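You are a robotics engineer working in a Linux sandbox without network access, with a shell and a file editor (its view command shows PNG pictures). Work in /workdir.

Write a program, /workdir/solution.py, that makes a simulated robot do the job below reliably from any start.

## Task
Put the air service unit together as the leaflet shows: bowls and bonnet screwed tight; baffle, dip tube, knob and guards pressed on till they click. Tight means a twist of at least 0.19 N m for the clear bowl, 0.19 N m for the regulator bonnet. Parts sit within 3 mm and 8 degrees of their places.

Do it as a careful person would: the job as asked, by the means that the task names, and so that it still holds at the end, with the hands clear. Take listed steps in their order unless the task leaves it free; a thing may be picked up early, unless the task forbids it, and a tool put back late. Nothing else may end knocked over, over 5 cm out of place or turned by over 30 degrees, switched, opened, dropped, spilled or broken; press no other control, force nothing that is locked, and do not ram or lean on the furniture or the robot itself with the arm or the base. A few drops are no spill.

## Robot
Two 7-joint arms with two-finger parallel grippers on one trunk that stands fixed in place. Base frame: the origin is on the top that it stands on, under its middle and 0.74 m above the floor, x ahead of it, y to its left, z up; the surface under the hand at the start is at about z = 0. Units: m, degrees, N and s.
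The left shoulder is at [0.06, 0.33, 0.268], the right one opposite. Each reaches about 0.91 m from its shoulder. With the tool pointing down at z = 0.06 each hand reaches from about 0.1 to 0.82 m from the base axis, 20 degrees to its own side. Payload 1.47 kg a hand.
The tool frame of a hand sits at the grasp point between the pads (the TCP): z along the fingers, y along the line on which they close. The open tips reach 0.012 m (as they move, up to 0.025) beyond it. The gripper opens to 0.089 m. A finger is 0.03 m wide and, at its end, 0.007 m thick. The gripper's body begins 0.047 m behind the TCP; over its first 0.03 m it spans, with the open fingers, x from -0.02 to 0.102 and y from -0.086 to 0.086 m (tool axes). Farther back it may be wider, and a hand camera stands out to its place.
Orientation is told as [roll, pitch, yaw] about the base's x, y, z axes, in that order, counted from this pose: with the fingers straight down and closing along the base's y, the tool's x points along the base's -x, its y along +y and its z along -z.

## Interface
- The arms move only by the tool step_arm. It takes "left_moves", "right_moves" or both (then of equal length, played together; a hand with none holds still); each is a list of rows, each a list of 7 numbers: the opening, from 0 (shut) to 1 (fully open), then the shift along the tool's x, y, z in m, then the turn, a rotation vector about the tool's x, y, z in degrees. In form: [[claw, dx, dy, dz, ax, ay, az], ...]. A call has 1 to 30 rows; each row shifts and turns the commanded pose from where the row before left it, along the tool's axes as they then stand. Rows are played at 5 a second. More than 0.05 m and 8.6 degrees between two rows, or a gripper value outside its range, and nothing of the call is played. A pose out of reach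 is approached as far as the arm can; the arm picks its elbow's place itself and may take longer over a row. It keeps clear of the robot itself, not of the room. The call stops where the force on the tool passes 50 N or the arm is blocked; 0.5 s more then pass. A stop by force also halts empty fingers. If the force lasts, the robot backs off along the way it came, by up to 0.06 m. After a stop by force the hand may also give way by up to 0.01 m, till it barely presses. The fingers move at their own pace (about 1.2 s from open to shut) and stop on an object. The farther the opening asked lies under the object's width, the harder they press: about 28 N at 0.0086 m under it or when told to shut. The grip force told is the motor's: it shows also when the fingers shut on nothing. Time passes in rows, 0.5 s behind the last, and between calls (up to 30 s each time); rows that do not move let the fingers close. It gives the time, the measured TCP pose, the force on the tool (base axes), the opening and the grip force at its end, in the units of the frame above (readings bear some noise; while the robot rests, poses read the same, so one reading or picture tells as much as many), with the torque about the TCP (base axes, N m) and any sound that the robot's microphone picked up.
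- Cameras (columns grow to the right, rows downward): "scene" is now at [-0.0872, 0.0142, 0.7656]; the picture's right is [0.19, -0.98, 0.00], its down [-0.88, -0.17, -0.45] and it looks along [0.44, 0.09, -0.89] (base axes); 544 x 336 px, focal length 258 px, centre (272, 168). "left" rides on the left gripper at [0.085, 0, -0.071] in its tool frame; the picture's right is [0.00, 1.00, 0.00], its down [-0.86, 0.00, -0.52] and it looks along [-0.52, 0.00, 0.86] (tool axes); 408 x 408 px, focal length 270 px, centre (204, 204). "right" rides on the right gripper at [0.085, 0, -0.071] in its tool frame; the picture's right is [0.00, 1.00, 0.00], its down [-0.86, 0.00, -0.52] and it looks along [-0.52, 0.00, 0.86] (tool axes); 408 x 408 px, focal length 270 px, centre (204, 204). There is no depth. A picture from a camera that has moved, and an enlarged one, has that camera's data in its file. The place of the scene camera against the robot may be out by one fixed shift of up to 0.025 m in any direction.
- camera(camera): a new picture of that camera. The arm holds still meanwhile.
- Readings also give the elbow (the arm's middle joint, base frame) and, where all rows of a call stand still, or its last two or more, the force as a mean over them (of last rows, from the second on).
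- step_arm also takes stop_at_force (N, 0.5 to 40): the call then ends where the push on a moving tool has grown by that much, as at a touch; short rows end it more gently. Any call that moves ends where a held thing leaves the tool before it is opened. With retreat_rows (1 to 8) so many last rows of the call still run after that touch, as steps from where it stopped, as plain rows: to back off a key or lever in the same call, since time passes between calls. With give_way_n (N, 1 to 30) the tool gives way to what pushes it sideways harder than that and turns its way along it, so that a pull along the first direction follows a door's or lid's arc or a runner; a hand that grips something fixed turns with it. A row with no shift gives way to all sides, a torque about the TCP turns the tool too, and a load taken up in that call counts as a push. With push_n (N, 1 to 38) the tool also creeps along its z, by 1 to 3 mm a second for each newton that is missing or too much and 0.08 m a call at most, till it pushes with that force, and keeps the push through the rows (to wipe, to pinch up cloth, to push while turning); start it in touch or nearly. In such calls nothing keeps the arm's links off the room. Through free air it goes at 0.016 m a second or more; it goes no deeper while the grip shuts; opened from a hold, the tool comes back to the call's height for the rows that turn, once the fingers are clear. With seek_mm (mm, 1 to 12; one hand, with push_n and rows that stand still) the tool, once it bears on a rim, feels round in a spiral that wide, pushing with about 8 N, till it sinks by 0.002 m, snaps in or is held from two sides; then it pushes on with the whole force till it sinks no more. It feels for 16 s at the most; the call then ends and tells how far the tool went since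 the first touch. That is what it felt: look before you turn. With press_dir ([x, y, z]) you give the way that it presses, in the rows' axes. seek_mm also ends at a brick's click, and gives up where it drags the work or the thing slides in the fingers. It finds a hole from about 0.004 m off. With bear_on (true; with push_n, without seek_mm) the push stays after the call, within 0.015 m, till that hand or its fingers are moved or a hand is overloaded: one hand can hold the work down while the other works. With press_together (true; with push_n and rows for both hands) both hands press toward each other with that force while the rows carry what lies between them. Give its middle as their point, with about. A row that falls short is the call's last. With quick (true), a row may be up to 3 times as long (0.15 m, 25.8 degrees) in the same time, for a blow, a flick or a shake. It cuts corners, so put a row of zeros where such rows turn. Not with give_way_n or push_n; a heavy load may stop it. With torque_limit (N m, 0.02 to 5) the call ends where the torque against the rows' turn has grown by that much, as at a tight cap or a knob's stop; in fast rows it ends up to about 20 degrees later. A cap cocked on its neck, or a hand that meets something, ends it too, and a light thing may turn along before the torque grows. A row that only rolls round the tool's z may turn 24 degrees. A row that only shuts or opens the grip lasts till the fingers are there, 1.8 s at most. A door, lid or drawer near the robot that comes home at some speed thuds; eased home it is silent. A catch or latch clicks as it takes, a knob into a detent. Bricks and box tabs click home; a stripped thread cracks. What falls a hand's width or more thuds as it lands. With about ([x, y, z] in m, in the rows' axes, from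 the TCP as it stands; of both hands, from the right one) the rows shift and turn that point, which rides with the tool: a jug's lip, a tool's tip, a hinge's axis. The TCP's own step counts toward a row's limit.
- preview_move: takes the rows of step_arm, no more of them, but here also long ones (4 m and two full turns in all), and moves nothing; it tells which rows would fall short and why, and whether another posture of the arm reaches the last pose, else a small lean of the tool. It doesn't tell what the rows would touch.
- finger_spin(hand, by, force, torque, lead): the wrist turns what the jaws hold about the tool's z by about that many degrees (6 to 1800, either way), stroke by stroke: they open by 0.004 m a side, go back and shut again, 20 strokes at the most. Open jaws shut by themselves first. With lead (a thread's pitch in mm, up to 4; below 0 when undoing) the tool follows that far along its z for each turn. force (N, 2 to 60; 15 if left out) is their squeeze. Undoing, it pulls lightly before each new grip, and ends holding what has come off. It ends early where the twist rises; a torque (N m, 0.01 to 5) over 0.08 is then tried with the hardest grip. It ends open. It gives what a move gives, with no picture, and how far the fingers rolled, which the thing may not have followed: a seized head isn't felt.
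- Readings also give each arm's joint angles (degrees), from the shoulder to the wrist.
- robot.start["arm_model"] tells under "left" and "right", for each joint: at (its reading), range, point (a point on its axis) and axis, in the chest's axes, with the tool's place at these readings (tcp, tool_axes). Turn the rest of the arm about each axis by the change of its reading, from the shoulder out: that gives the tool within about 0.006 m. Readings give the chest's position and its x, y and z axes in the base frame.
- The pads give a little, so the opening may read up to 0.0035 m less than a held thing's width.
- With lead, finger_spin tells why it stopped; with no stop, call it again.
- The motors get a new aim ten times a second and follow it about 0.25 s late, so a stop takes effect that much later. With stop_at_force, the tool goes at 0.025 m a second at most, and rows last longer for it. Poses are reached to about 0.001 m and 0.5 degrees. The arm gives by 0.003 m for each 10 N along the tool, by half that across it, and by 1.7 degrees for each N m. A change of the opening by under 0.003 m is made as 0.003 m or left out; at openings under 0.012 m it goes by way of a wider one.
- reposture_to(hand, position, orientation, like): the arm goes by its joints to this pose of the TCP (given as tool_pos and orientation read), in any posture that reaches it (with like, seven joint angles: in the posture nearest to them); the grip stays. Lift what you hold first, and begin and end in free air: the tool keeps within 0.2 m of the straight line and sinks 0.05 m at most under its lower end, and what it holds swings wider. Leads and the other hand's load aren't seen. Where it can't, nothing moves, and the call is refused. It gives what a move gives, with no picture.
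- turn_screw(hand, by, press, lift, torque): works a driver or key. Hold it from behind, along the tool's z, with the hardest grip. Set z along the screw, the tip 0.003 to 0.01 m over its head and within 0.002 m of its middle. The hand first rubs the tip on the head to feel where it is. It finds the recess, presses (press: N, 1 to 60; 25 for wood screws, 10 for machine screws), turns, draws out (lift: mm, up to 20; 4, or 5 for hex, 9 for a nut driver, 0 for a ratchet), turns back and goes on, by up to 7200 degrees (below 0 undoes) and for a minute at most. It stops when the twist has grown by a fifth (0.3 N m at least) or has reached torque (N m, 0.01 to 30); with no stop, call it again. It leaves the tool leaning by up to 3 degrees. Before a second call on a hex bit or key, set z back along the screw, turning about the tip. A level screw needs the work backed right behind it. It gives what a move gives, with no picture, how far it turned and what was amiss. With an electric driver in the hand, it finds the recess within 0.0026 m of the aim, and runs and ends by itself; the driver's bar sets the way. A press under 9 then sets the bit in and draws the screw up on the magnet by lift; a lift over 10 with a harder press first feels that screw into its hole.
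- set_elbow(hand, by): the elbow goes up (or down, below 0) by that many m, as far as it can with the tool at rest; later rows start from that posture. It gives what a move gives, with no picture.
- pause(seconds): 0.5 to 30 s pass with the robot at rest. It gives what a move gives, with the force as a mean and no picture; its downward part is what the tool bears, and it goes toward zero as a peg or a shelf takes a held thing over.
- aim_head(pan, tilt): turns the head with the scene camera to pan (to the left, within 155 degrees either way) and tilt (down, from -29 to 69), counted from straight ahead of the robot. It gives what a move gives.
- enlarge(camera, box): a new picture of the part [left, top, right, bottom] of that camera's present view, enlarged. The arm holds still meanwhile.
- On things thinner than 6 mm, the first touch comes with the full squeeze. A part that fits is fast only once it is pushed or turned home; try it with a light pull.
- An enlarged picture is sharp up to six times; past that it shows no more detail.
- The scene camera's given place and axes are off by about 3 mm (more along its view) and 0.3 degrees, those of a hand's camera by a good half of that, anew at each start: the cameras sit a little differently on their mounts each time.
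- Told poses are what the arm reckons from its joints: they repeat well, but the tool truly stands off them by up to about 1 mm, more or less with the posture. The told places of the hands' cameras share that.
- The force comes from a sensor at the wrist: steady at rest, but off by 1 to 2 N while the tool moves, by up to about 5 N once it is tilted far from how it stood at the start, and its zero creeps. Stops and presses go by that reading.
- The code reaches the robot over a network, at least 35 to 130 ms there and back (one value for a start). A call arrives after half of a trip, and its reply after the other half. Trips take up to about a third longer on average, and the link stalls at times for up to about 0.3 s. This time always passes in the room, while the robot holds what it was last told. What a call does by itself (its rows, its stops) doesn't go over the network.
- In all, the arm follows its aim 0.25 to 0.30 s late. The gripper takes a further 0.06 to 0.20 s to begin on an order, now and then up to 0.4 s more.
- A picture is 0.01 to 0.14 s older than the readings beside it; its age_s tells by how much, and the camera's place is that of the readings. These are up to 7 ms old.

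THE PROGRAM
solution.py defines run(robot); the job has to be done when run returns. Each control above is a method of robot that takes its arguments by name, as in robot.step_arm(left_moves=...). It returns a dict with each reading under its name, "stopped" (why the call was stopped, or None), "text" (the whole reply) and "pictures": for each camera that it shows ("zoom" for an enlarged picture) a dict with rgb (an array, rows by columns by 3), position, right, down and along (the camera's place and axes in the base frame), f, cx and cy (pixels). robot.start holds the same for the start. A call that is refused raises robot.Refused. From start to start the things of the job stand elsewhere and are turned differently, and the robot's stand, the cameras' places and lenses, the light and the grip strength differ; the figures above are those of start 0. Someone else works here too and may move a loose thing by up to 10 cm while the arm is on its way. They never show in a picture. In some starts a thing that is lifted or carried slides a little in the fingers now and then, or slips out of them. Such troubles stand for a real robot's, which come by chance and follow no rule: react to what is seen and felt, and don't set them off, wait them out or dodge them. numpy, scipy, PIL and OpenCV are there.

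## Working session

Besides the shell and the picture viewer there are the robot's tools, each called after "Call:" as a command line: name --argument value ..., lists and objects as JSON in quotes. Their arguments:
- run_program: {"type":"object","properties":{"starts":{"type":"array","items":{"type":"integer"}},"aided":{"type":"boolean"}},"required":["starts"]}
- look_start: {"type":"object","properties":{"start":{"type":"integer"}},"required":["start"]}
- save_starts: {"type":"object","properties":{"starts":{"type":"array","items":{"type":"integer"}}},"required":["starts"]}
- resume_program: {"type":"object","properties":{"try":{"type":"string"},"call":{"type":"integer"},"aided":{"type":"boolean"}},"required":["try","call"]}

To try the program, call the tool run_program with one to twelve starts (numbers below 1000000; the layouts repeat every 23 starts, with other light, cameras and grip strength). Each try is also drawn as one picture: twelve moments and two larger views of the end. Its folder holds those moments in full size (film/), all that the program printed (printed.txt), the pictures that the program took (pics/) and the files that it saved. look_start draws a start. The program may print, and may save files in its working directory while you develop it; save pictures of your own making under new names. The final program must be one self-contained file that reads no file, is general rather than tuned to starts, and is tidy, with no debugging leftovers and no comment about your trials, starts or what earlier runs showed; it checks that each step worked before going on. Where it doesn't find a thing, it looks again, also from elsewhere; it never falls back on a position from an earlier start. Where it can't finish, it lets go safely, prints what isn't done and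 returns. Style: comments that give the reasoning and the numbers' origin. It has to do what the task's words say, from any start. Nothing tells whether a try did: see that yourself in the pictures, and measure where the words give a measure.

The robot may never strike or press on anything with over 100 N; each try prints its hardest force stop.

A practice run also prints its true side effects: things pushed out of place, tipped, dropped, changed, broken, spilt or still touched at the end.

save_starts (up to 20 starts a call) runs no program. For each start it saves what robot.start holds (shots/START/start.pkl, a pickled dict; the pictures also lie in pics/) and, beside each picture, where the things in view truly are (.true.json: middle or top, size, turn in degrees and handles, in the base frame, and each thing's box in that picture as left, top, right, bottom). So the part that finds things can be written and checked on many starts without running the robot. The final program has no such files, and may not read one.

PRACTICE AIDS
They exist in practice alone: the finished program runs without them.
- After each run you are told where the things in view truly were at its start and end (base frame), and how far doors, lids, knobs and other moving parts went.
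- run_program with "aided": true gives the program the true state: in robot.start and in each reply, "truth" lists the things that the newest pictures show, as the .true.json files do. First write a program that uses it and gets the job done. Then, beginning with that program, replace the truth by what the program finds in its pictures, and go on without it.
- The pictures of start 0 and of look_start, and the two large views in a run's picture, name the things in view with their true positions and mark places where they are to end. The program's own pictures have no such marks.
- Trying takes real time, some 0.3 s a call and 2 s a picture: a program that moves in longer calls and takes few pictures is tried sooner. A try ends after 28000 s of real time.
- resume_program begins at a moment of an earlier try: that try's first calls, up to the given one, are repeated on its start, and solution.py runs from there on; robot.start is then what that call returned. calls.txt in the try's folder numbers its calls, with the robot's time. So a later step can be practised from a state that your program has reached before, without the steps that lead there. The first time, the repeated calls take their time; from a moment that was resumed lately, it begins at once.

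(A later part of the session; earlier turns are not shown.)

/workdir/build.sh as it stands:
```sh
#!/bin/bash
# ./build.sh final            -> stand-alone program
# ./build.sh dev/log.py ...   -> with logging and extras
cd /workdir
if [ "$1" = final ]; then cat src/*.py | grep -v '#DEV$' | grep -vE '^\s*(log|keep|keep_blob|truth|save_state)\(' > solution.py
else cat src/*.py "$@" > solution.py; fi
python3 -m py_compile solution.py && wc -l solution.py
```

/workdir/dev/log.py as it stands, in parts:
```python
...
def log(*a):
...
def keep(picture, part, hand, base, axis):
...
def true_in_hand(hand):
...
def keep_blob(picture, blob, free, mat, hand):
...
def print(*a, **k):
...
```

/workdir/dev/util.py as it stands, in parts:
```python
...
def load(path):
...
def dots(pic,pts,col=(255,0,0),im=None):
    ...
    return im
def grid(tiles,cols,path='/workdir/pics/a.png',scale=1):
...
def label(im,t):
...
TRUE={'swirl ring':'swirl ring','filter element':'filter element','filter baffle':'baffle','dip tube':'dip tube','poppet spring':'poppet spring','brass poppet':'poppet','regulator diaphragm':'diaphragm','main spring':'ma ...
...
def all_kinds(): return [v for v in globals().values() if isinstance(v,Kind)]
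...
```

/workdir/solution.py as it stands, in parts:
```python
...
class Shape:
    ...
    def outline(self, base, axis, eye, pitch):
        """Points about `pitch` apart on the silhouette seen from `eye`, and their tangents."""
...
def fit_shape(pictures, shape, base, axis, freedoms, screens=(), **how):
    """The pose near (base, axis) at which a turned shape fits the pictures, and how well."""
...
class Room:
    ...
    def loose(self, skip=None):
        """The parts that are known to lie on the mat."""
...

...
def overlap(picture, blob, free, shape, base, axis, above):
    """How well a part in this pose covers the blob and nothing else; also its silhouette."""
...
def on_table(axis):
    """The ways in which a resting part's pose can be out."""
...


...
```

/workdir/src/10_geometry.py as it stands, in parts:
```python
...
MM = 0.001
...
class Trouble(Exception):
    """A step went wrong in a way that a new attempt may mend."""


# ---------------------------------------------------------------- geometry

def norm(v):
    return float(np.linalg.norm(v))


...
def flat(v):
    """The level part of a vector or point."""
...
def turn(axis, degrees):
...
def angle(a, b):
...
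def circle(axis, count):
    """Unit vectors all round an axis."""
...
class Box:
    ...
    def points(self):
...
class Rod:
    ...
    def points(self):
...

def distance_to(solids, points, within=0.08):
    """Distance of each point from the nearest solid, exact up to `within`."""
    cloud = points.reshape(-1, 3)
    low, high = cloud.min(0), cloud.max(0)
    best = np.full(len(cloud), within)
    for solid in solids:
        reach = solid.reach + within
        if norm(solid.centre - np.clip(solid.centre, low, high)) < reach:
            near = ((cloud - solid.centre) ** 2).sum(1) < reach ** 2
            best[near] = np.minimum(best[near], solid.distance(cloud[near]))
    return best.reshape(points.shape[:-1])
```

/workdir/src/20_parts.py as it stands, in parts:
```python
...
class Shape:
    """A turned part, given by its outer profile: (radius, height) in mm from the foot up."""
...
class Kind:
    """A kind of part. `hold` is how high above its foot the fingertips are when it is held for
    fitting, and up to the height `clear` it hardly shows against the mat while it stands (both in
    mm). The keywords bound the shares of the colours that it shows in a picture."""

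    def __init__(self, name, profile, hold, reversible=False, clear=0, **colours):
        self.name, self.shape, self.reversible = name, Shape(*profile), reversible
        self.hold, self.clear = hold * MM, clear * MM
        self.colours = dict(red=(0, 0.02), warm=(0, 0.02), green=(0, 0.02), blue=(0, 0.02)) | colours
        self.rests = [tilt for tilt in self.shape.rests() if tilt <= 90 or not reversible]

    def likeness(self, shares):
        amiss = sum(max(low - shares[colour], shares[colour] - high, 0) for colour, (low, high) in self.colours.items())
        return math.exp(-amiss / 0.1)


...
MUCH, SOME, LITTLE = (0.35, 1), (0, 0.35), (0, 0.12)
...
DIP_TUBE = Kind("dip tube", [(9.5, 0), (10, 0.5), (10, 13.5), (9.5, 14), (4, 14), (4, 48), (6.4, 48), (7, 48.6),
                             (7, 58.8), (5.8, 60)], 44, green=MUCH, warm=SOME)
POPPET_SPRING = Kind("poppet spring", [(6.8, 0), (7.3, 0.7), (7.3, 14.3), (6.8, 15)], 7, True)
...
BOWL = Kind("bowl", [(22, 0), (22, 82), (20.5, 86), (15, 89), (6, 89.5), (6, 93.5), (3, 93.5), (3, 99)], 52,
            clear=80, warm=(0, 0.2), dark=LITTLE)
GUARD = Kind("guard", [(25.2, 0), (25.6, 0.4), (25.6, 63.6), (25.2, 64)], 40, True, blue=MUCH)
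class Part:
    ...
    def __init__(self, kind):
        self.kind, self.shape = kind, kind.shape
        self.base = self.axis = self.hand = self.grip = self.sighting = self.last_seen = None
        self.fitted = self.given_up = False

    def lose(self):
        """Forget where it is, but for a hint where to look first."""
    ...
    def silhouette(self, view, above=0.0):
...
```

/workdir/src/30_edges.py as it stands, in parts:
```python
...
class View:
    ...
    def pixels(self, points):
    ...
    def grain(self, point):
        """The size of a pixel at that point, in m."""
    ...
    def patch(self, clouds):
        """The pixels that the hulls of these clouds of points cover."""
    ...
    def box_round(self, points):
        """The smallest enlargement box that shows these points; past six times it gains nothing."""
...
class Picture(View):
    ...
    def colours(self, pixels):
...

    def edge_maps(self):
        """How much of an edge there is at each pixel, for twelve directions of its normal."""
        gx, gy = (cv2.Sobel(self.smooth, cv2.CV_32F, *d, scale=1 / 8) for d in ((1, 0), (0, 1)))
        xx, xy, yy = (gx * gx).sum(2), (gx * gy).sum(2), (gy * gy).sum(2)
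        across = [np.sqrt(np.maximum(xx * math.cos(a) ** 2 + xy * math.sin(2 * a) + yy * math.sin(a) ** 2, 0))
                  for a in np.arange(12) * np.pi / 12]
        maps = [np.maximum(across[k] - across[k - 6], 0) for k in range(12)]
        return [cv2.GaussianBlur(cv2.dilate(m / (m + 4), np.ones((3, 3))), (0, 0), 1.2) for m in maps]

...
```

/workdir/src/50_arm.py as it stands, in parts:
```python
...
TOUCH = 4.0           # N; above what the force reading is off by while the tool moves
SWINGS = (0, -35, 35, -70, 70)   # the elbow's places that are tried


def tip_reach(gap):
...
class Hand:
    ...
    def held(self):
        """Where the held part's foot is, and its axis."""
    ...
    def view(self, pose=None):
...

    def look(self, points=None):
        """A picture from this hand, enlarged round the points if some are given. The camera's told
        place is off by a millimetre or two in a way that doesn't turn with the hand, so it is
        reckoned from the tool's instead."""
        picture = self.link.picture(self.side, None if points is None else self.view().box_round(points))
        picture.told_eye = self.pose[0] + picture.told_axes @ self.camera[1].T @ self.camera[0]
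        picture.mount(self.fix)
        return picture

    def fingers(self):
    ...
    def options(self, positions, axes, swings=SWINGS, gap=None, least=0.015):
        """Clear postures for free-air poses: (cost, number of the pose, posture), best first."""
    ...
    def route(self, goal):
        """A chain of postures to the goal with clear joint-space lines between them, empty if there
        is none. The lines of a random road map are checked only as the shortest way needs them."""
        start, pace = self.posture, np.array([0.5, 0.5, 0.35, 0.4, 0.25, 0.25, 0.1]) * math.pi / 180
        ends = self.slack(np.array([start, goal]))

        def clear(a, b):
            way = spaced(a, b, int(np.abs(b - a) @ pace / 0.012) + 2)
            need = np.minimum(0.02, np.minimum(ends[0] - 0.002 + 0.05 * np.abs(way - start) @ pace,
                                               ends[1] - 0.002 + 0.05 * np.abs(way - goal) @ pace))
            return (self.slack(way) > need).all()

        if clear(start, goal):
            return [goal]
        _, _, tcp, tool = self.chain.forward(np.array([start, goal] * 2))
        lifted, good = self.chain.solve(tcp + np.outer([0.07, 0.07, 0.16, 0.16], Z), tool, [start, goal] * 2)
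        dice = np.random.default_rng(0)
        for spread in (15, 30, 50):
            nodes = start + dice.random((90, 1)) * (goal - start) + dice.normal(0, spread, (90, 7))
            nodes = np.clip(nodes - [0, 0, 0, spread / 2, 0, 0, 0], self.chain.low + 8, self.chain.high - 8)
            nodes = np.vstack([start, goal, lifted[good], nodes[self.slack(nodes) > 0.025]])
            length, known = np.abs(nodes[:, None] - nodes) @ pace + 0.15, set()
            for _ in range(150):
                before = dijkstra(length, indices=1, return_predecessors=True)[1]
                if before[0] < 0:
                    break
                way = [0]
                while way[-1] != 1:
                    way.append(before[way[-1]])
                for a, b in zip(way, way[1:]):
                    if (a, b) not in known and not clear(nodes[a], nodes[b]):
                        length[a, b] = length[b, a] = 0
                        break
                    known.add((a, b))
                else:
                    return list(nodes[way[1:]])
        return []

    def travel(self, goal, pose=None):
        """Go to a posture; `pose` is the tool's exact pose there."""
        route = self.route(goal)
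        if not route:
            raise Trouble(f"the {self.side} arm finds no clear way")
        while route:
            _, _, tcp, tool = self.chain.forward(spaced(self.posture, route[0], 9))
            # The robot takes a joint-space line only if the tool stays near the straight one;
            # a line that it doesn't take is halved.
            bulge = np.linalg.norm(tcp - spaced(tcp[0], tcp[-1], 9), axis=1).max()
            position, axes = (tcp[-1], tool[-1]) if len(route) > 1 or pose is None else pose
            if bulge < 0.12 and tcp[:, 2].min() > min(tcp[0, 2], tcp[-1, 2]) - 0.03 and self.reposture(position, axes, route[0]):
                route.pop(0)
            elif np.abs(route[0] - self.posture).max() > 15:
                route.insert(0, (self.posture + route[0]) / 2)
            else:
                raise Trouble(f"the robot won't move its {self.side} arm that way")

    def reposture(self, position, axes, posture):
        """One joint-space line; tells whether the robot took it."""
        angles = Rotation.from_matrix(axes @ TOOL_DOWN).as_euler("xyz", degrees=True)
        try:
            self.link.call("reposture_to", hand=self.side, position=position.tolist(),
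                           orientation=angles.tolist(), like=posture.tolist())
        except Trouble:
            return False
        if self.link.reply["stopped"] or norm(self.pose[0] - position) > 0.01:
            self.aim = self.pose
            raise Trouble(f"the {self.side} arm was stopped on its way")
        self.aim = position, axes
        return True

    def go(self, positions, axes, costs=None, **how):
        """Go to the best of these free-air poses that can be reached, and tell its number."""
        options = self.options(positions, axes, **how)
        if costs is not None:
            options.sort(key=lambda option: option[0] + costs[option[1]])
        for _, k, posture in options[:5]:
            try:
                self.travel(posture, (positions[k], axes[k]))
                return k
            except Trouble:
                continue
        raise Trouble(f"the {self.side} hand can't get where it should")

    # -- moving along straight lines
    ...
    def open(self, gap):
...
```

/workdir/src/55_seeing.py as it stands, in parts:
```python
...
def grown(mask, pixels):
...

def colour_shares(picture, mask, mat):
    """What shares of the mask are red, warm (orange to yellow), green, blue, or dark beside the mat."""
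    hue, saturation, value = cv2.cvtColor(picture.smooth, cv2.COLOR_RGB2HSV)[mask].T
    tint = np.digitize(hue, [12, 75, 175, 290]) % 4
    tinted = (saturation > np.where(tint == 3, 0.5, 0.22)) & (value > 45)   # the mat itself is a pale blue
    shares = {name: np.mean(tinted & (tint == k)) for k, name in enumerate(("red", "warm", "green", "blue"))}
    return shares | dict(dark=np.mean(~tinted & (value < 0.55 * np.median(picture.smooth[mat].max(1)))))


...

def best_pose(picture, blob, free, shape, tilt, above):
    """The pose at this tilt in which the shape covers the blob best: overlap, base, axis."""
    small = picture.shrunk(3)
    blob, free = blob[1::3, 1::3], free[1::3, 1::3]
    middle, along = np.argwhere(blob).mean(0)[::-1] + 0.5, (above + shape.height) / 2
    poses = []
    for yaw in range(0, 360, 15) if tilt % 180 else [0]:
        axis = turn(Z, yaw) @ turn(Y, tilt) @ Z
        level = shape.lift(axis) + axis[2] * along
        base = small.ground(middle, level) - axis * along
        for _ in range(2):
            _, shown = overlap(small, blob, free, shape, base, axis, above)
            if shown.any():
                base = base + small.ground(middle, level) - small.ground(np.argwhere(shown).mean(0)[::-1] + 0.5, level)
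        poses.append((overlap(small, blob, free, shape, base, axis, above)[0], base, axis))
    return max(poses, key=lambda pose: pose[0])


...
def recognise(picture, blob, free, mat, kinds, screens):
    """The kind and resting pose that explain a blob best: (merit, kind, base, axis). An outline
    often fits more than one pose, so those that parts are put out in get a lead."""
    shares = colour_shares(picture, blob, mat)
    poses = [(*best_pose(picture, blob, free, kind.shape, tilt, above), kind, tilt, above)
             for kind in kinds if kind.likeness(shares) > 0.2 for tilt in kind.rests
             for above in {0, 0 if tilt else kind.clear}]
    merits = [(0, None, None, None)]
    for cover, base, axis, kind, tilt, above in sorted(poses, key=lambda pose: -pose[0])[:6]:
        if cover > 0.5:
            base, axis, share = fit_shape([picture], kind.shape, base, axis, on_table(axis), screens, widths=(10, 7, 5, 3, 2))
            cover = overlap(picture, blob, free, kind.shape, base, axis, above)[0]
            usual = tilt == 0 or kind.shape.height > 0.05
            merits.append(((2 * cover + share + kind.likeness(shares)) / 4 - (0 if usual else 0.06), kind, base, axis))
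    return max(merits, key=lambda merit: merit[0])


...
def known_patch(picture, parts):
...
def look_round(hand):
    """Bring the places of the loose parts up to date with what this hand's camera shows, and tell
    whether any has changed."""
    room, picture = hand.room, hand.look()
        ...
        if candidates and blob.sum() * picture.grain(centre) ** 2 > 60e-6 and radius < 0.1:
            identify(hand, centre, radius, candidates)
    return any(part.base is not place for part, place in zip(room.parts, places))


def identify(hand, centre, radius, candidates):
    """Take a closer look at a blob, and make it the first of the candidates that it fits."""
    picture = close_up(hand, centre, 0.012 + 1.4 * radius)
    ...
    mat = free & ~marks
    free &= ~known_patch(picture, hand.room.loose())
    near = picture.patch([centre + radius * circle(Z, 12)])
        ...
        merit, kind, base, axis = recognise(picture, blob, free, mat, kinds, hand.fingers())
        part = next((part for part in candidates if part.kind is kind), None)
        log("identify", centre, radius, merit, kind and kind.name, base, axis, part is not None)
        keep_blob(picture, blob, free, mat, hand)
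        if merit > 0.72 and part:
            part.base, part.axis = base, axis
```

```bash
cd /workdir && python3 - <<'EOF'
def sub(p,*pairs):
    s=open(p).read()
    for a,b in pairs:
        assert s.count(a)==1,(p,s.count(a),a)
        s=s.replace(a,b)
    open(p,'w').write(s)
sub('src/10_geometry.py',('''    """A step went wrong in a way that a new attempt may mend."""
''','''    """A step went wrong in a way that a new attempt may mend."""


class NoWay(Trouble):
    """An arm can't get to a posture; it stands in free air, and another posture may do."""
'''),('''def distance_to(solids''','''class Tube(Rod):
    def __init__(self, a, b, radius, bore):
        super().__init__(a, b, radius)
        self.bore = bore

    def distance(self, points):
        return np.maximum(super().distance(points), self.bore - np.linalg.norm(np.cross(points - self.centre, self.axis), axis=-1))


def distance_to(solids'''))
sub('src/20_parts.py',('''    """A kind of part. `hold` is how high above its foot the fingertips are when it is held for
    fitting, and up to the height `clear` it hardly shows against the mat while it stands (both in
    mm). The keywords bound the shares of the colours that it shows in a picture."""

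    def __init__(self, name, profile, hold, reversible=False, clear=0, **colours):
        self.name, self.shape, self.reversible = name, Shape(*profile), reversible
        self.hold, self.clear = hold * MM, clear * MM
''','''    """A kind of part. The fingertips are `hold` above its foot when it is held for fitting. Up to
    the height `clear` it hardly shows against the mat, and from the height `brass` on it is of
    brass (all in mm). The keywords bound the shares of the colours that it shows in a picture."""

    def __init__(self, name, profile, hold, reversible=False, clear=0, brass=0, **colours):
        self.name, self.shape, self.reversible = name, Shape(*profile), reversible
        self.hold, self.clear, self.brass = hold * MM, clear * MM, brass * MM
'''),("44, green=MUCH","44, brass=47.9, green=MUCH"),("clear=80, warm","clear=80, brass=89.4, warm"),
("self.sighting = self.last_seen","self.marks = self.last_seen"))
sub('src/50_arm.py',('''        dice = np.random.default_rng(0)
        for spread in (15, 30, 50):
            nodes = start + dice.random((90, 1)) * (goal - start) + dice.normal(0, spread, (90, 7))
''','''        for spread in (15, 30, 50, 20, 40):
            nodes = start + DICE.random((90, 1)) * (goal - start) + DICE.normal(0, spread, (90, 7))
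'''),('''                    return list(nodes[way[1:]])
        return []
''','''                    return list(nodes[way[1:]])
        raise NoWay(f"the {self.side} arm finds no clear way")
'''),('''        if not route:
            raise Trouble(f"the {self.side} arm finds no clear way")
''',''),('''        """A chain of postures to the goal with clear joint-space lines between them, empty if there
        is none. The lines of a random road map are checked only as the shortest way needs them."""''','''        """A chain of postures to the goal with clear joint-space lines between them. The lines of a
        random road map are checked only as the shortest way comes to need them."""'''),
('''raise Trouble(f"the robot won't move''','''raise NoWay(f"the robot won't move'''),
('''        for _, k, posture in options[:5]:
            try:
                self.travel(posture, (positions[k], axes[k]))
                return k
            except Trouble:
                continue
        raise Trouble(f"the {self.side} hand can't get where it should")
''','''        self.travel_to_any([(positions[k], axes[k], posture) for _, k, posture in options])
'''),('''        """Go to the best of these free-air poses that can be reached, and tell its number."""''','''        """Go to the best of these free-air poses that can be reached."""'''),
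('''    def reposture(self,''','''    def travel_to_any(self, ways):
        """Go to the first of these (position, axes, posture) to which there is a way."""
        for position, axes, posture in ways[:5]:
            try:
                return self.travel(posture, (position, axes))
            except NoWay:
                continue
        raise NoWay(f"the {self.side} hand can't get where it should")

    def reposture(self,'''),
('''SWINGS = (0, -35, 35, -70, 70)   # the elbow's places that are tried
''','''SWINGS = (0, -35, 35, -70, 70)   # the elbow's places that are tried
DICE = np.random.default_rng(0)
'''),
('''    def look(self, points=None):
        """A picture from this hand, enlarged round the points if some are given. The camera's told
        place is off by a millimetre or two in a way that doesn't turn with the hand, so it is
        reckoned from the tool's instead."""
        picture = self.link.picture(self.side, None if points is None else self.view().box_round(points))
''','''    def look(self, points=None, box=None):
        """A picture from this hand, enlarged round the points or to the box if either is given. The
        camera's told place is off by a millimetre or two in a way that doesn't turn with the hand,
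        so it is reckoned from the tool's instead."""
        picture = self.link.picture(self.side, box if points is None else self.view().box_round(points))
'''))
sub('src/55_seeing.py',
('''def colour_shares(picture, mask, mat):
    """What shares of the mask are red, warm (orange to yellow), green, blue, or dark beside the mat."""
    hue, saturation, value = cv2.cvtColor(picture.smooth, cv2.COLOR_RGB2HSV)[mask].T
    tint = np.digitize(hue, [12, 75, 175, 290]) % 4
    tinted = (saturation > np.where(tint == 3, 0.5, 0.22)) & (value > 45)   # the mat itself is a pale blue
    shares = {name: np.mean(tinted & (tint == k)) for k, name in enumerate(("red", "warm", "green", "blue"))}
    return shares | dict(dark=np.mean(~tinted & (value < 0.55 * np.median(picture.smooth[mat].max(1)))))
''','''def colour_masks(picture, mat):
    """The pixels that are red, warm (orange to yellow), green, blue, or dark beside the mat."""
    hue, saturation, value = cv2.split(cv2.cvtColor(picture.smooth, cv2.COLOR_RGB2HSV))
    tint = np.digitize(hue, [12, 75, 175, 290]) % 4
    tinted = (saturation > np.where(tint == 3, 0.5, 0.22)) & (value > 45)   # the mat itself is a pale blue
    masks = {name: tinted & (tint == k) for k, name in enumerate(("red", "warm", "green", "blue"))}
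    return masks | dict(dark=~tinted & (value < 0.55 * np.median(value[mat])))
'''),
('''def best_pose(picture, blob, free, shape, tilt, above):
    """The pose at this tilt in which the shape covers the blob best: overlap, base, axis."""''','''def best_poses(picture, blob, free, shape, tilt, above):
    """The pose at this tilt in which the shape covers the blob best, and the best that points
    the other way: overlap, base, axis."""'''),
('''    return max(poses, key=lambda pose: pose[0])
''','''    poses.sort(key=lambda pose: -pose[0])
    return poses[:1] + [pose for pose in poses if angle(pose[2], poses[0][2]) > 100][:1]
'''),
('''    shares = colour_shares(picture, blob, mat)
    poses = [(*best_pose(picture, blob, free, kind.shape, tilt, above), kind, tilt, above)
             for kind in kinds if kind.likeness(shares) > 0.2 for tilt in kind.rests
             for above in {0, 0 if tilt else kind.clear}]
    merits = [(0, None, None, None)]
    for cover, base, axis, kind, tilt, above in sorted(poses, key=lambda pose: -pose[0])[:6]:
''','''    colours = colour_masks(picture, mat)
    shares, warm = {name: mask[blob].mean() for name, mask in colours.items()}, colours["warm"] & blob
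    poses = [(*pose, kind, tilt, above) for kind in kinds if kind.likeness(shares) > 0.2 for tilt in kind.rests
             for above in {0, 0 if tilt else kind.clear}
             for pose in best_poses(picture, blob, free, kind.shape, tilt, above)[:1 if kind.reversible else 2]]
    merits = [(0, None, None, None)]
    for cover, base, axis, kind, tilt, above in sorted(poses, key=lambda pose: -pose[0])[:8]:
'''),
('''            usual = tilt == 0 or kind.shape.height > 0.05
            merits.append(((2 * cover + share + kind.likeness(shares)) / 4 - (0 if usual else 0.06), kind, base, axis))
''','''            merit = (2 * cover + share + kind.likeness(shares)) / 4 - (0.06 if tilt and kind.shape.height < 0.05 else 0)
            if kind.brass:
                # Seen end on, a bowl's outline is the same either way round, but its drain shows.
                brass = grown(picture.silhouette(kind.shape, base, axis, kind.brass), 0.004 / picture.grain(base))
                merit -= 0.15 * (1 - min(1, (warm & brass).sum() * picture.grain(base) ** 2 / 25e-6))
            merits.append((merit, kind, base, axis))
'''),
('''            identify(hand, centre, radius, candidates)
''','''            kind, base, axis = identify(hand, centre, radius, 0.72)
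            for part in [part for part in candidates if part.kind is kind][:1]:
                part.base, part.axis = base, axis
'''),
('''def identify(hand, centre, radius, candidates):
    """Take a closer look at a blob, and make it the first of the candidates that it fits."""''','''def identify(hand, centre, radius, least, skip=None):
    """Take a closer look at a blob: its kind, base and axis if they fit with the least merit."""'''),
("    free &= ~known_patch(picture, hand.room.loose())","    free &= ~known_patch(picture, hand.room.loose(skip))"),
('''        part = next((part for part in candidates if part.kind is kind), None)
        log("identify", centre, radius, merit, kind and kind.name, base, axis, part is not None)
        keep_blob(picture, blob, free, mat, hand)
        if merit > 0.72 and part:
            part.base, part.axis = base, axis
''','''        # A piece of a big part can pass for a small one, so a blob that is cut off has to fit better.
        rim = grown(np.pad(blob, 2), 2) & ~np.pad(blob, 2)
        cut = 1 - np.pad(free, 2)[rim].mean()
        log("identify" if skip is None else "second look", centre, radius, merit, cut, kind and kind.name, base, axis)
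        keep_blob(picture, blob, free, mat, hand)
        if merit > least + 0.4 * cut:
            return kind, base, axis
    return None, None, None


def second_look(hand, part):
    """Whether a picture from close by agrees on what a part is and which way it points."""
    kind, base, axis = identify(hand, part.middle(), part.shape.diagonal / 2, 0.8, part)
    if kind is None or kind is part.kind and (angle(axis, part.axis) < 30 or kind.reversible and angle(axis, part.axis) > 150):
        return True
    part.lose()
    if kind is part.kind:
        part.base, part.axis = base, axis
    return False


class GripMarks:
    """The edges that a held part shows across the hand camera's picture. Light and background
    change as it is carried, but the edges keep their pixels unless it moves in the fingers."""

    def __init__(self, hand):
        kind, (base, axis) = hand.part.kind, hand.held()
        middle = base + axis * kind.shape.height / 2
        self.box = hand.view().box_round(middle + (0.012 + 0.55 * kind.shape.diagonal) * circle(middle - hand.view().eye, 8))
        picture = hand.look(box=self.box)
        self.grain = picture.grain(middle)
        # Through a clear part the background shows, so only its brass counts.
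        mask = grown(picture.silhouette(kind.shape, base, axis, kind.brass if kind.clear else 0), 3)
        between = np.abs(np.arange(picture.size[0]) - picture.pixels(middle)[0]) < 0.4 * hand.gap / self.grain
        mask &= between | ~picture.patch([finger.points() for finger in hand.fingers()])
        xx, xy, yy = picture.slopes()
        slots = np.round(np.arctan2(2 * xy, xx - yy) * 6 / np.pi).astype(int) % 12
        crest = (yy > 9) & (yy >= np.roll(yy, 1, 0)) & (yy > np.roll(yy, -1, 0))
        self.rows, self.columns = np.nonzero(mask & crest & (np.abs(slots - 6) <= 3))
        self.slots = slots[self.rows, self.columns]
        self.full = self.found(picture, np.zeros(1, int))[0]
        keep(picture, hand.part, hand)

    def found(self, picture, shifts_down):
        rows = np.clip(self.rows + shifts_down[:, None], 0, picture.size[1] - 1)
        return np.array(picture.edge_maps())[self.slots, rows, self.columns].sum(1)

    def moved(self, hand):
        """Whether most of the edges are gone, or are found better 1.5 to 8 mm up or down."""
        picture, reach = hand.look(box=self.box), int(0.008 / self.grain)
        offsets = np.arange(-reach, reach + 1)
        found, away = self.found(picture, offsets) / max(self.full, 1), np.abs(offsets) * self.grain
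        here, elsewhere = found[away < 0.5 * MM + self.grain / 2].max(), found[away > 1.5 * MM].max()
        log("in hand", hand.part.kind.name, len(self.rows), here, elsewhere, offsets[found.argmax()] * self.grain * 1000, hand.gap * 1000, true_in_hand(hand))
        keep(picture, hand.part, hand)
        return len(self.rows) > 30 and here < max(0.4, elsewhere - 0.08)
'''))
sub('src/30_edges.py',('''    def edge_maps(self):
        """How much of an edge there is at each pixel, for twelve directions of its normal."""
        gx, gy = (cv2.Sobel(self.smooth, cv2.CV_32F, *d, scale=1 / 8) for d in ((1, 0), (0, 1)))
        xx, xy, yy = (gx * gx).sum(2), (gx * gy).sum(2), (gy * gy).sum(2)
''','''    def slopes(self):
        """The products of the slopes to the right and downward, summed over the colours."""
        gx, gy = (cv2.Sobel(self.smooth, cv2.CV_32F, *d, scale=1 / 8) for d in ((1, 0), (0, 1)))
        return (gx * gx).sum(2), (gx * gy).sum(2), (gy * gy).sum(2)

    def edge_maps(self):
        """How much of an edge there is at each pixel, for twelve directions of its normal."""
        xx, xy, yy = self.slopes()
'''))
EOF
cat > dev/t_rec.py <<'EOF'
# re-run recognise on saved identify blobs and compare with the truth saved with them
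exec(open('/workdir/solution.py').read()); exec(open('/workdir/dev/util.py').read())
K={k.name:k for k in all_kinds()}; good=[]
for pat in sys.argv[1:]:
  for f in sorted(glob.glob('/workdir/runs/%s/b[0-9]*.pkl'%pat)):
    d=pickle.load(open(f,'rb')); pic=Picture(d['told']); h,w=d['told']['rgb'].shape[:2]
    blob,free,mat=(np.unpackbits(d[k])[:h*w].reshape(h,w)>0 for k in ('blob','free','mat'))
    boxes=[]
    for b in d['boxes']: x=Box((0,0,0),(1,1,1)); x.__dict__.update(b); boxes.append(x)
    merit,kind,base,axis=recognise(pic,blob,free,mat,list(K.values()),boxes)
    rim=grown(np.pad(blob,2),2)&~np.pad(blob,2); cut=1-np.pad(free,2)[rim].mean()
    tr=d['truth']; tr=(tr['things'] if isinstance(tr,dict) else tr) or []
    ok='?'
    if kind and tr:
        mid=base+axis*kind.shape.height/2; t=min(tr,key=lambda t:norm(np.array(t['centre'])-mid))
        ta=turn(Z,t['yaw'])@turn(Y,t['tilt'])@Z; e=norm(flat(np.array(t['centre'])-mid))*1000
        ok='ok' if TRUE.get(t['name'])==kind.name and e<6 and (abs(angle(axis,Z)-t['tilt'])<15 or kind.reversible and abs(180-angle(axis,Z)-t['tilt'])<15) else 'WRONG %s %.0fmm tilt %s'%(t['name'],e,t['tilt'])
    acc=merit>0.72+0.4*cut
    if ok=='ok' and acc: good.append((round(merit-0.4*cut,2),kind.name))
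    else: print(f[-20:-4],kind and kind.name,'%.2f cut %.2f'%(merit,cut),'ACCEPT' if acc else 'reject',ok)
print(len(good),sorted(good)[:12])
EOF
./build.sh dev/log.py && time python3 dev/t_rec.py '025*' '023*'
```

```text
1990 solution.py
/025_start0/b066 bowl 0.40 cut 0.26 reject WRONG poppet spring 39mm tilt 0
/025_start0/b520 spring button 0.63 cut 0.47 reject WRONG swirl ring 44mm tilt 0
/025_start0/b534 bowl 0.73 cut 0.34 reject WRONG swirl ring 37mm tilt 0
/025_start2/b064 poppet 0.81 cut 0.47 reject WRONG filter element 9mm tilt 0
/025_start2/b122 None 0.00 cut 0.52 reject ?
/025_start2/b125 spring button 0.68 cut 0.50 reject WRONG regulator knob 124mm tilt 0
/025_start2/b189 spring button 0.51 cut 0.55 reject WRONG main spring 80mm tilt 0
/025_start2/b383 bowl 0.50 cut 0.51 reject WRONG regulator knob 129mm tilt 0
/025_start3/b068 dip tube 0.70 cut 0.09 reject ok
/025_start3/b069 bowl 0.46 cut 0.39 reject WRONG clear bowl 21mm tilt 90
/025_start3/b086 None 0.00 cut 0.56 reject ?
/025_start3/b195 None 0.00 cut 0.55 reject ?
/023_start1/b474 bowl 0.81 cut 0.31 reject ok
51 [(np.float64(0.74), 'dip tube'), (np.float64(0.76), 'filter element'), (np.float64(0.79), 'bowl'), (np.float64(0.79), 'bowl'), (np.float64(0.79), 'guard'), (np.float64(0.8), 'dip tube'), (np.float64(0.83), 'guard'), (np.float64(0.84), 'bonnet'), (np.float64(0.84), 'bowl'), (np.float64(0.86), 'poppet'), (np.float64(0.87), 'bonnet'), (np.float64(0.89), 'bowl')]
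real	0m8.217s
user	0m8.208s
sys	0m0.164s
```

```bash
cd /workdir && grep -h "identify.*dip tube" runs/025*/printed.txt | cut -c1-140; cat > /tmp/g.py <<'EOF'
exec(open('/workdir/solution.py').read()); exec(open('/workdir/dev/util.py').read())
tiles=[]
for f in sys.argv[1:]:
    d=pickle.load(open('/workdir/runs/'+f+'.pkl','rb')); pic=Picture(d['told']); h,w=d['told']['rgb'].shape[:2]
    blob,free,mat=(np.unpackbits(d[k])[:h*w].reshape(h,w)>0 for k in ('blob','free','mat'))
    merit,kind,base,axis=recognise(pic,blob,free,mat,all_kinds(),[])
    im=pic.rgb.copy(); cs,_=cv2.findContours(blob.astype(np.uint8),cv2.RETR_LIST,cv2.CHAIN_APPROX_NONE); cv2.drawContours(im,cs,-1,(255,255,0),1)
    pts,_=kind.shape.outline(base,axis,pic.eye,2*pic.grain(base)); tiles.append(label(dots(pic,pts,(255,0,255),im),f+' %.2f'%merit))
    print(overlap(pic,blob,free,kind.shape,base,axis,0)[0],fit_shape([pic],kind.shape,base,axis,on_table(axis))[2],{k:round(m[blob].mean(),2) for k,m in colour_masks(pic,mat).items()})
grid(tiles,3)
EOF
python3 /tmp/g.py 025_start3/b068 025_start2/b070 025_start0/b085
```

```text
#85 identify [0.4631, 0.1339, 0.01] 0.0360 0.8032 dip tube [0.4658, 0.1056, 0.0111] [-0.0666, 0.9953, -0.0698] True
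#70 identify [0.4573, -0.3734, 0.01] 0.0366 0.7440 dip tube [0.4704, -0.3505, 0.0111] [-0.4889, -0.8695, -0.0698] True
#68 identify [0.4784, -0.2093, 0.01] 0.0201 0.6998 dip tube [0.5186, -0.2091, 0.0111] [-0.9976, -0.0007, -0.0698] True
#80 identify [0.4963, -0.2086, 0.01] 0.0360 0.9235 dip tube [0.5232, -0.2084, 0.0111] [-0.9976, 0.0016, -0.0698] True
0.7533993783993784 0.5974025974025974 {'red': np.float64(0.0), 'warm': np.float64(0.38), 'green': np.float64(0.51), 'blue': np.float64(0.0), 'dark': np.float64(0.05)}
0.7390804597701149 0.5283842794759825 {'red': np.float64(0.0), 'warm': np.float64(0.19), 'green': np.float64(0.74), 'blue': np.float64(0.0), 'dark': np.float64(0.02)}
0.7979663105998357 0.6255506607929515 {'red': np.float64(0.0), 'warm': np.float64(0.18), 'green': np.float64(0.69), 'blue': np.float64(0.0), 'dark': np.float64(0.07)}
```

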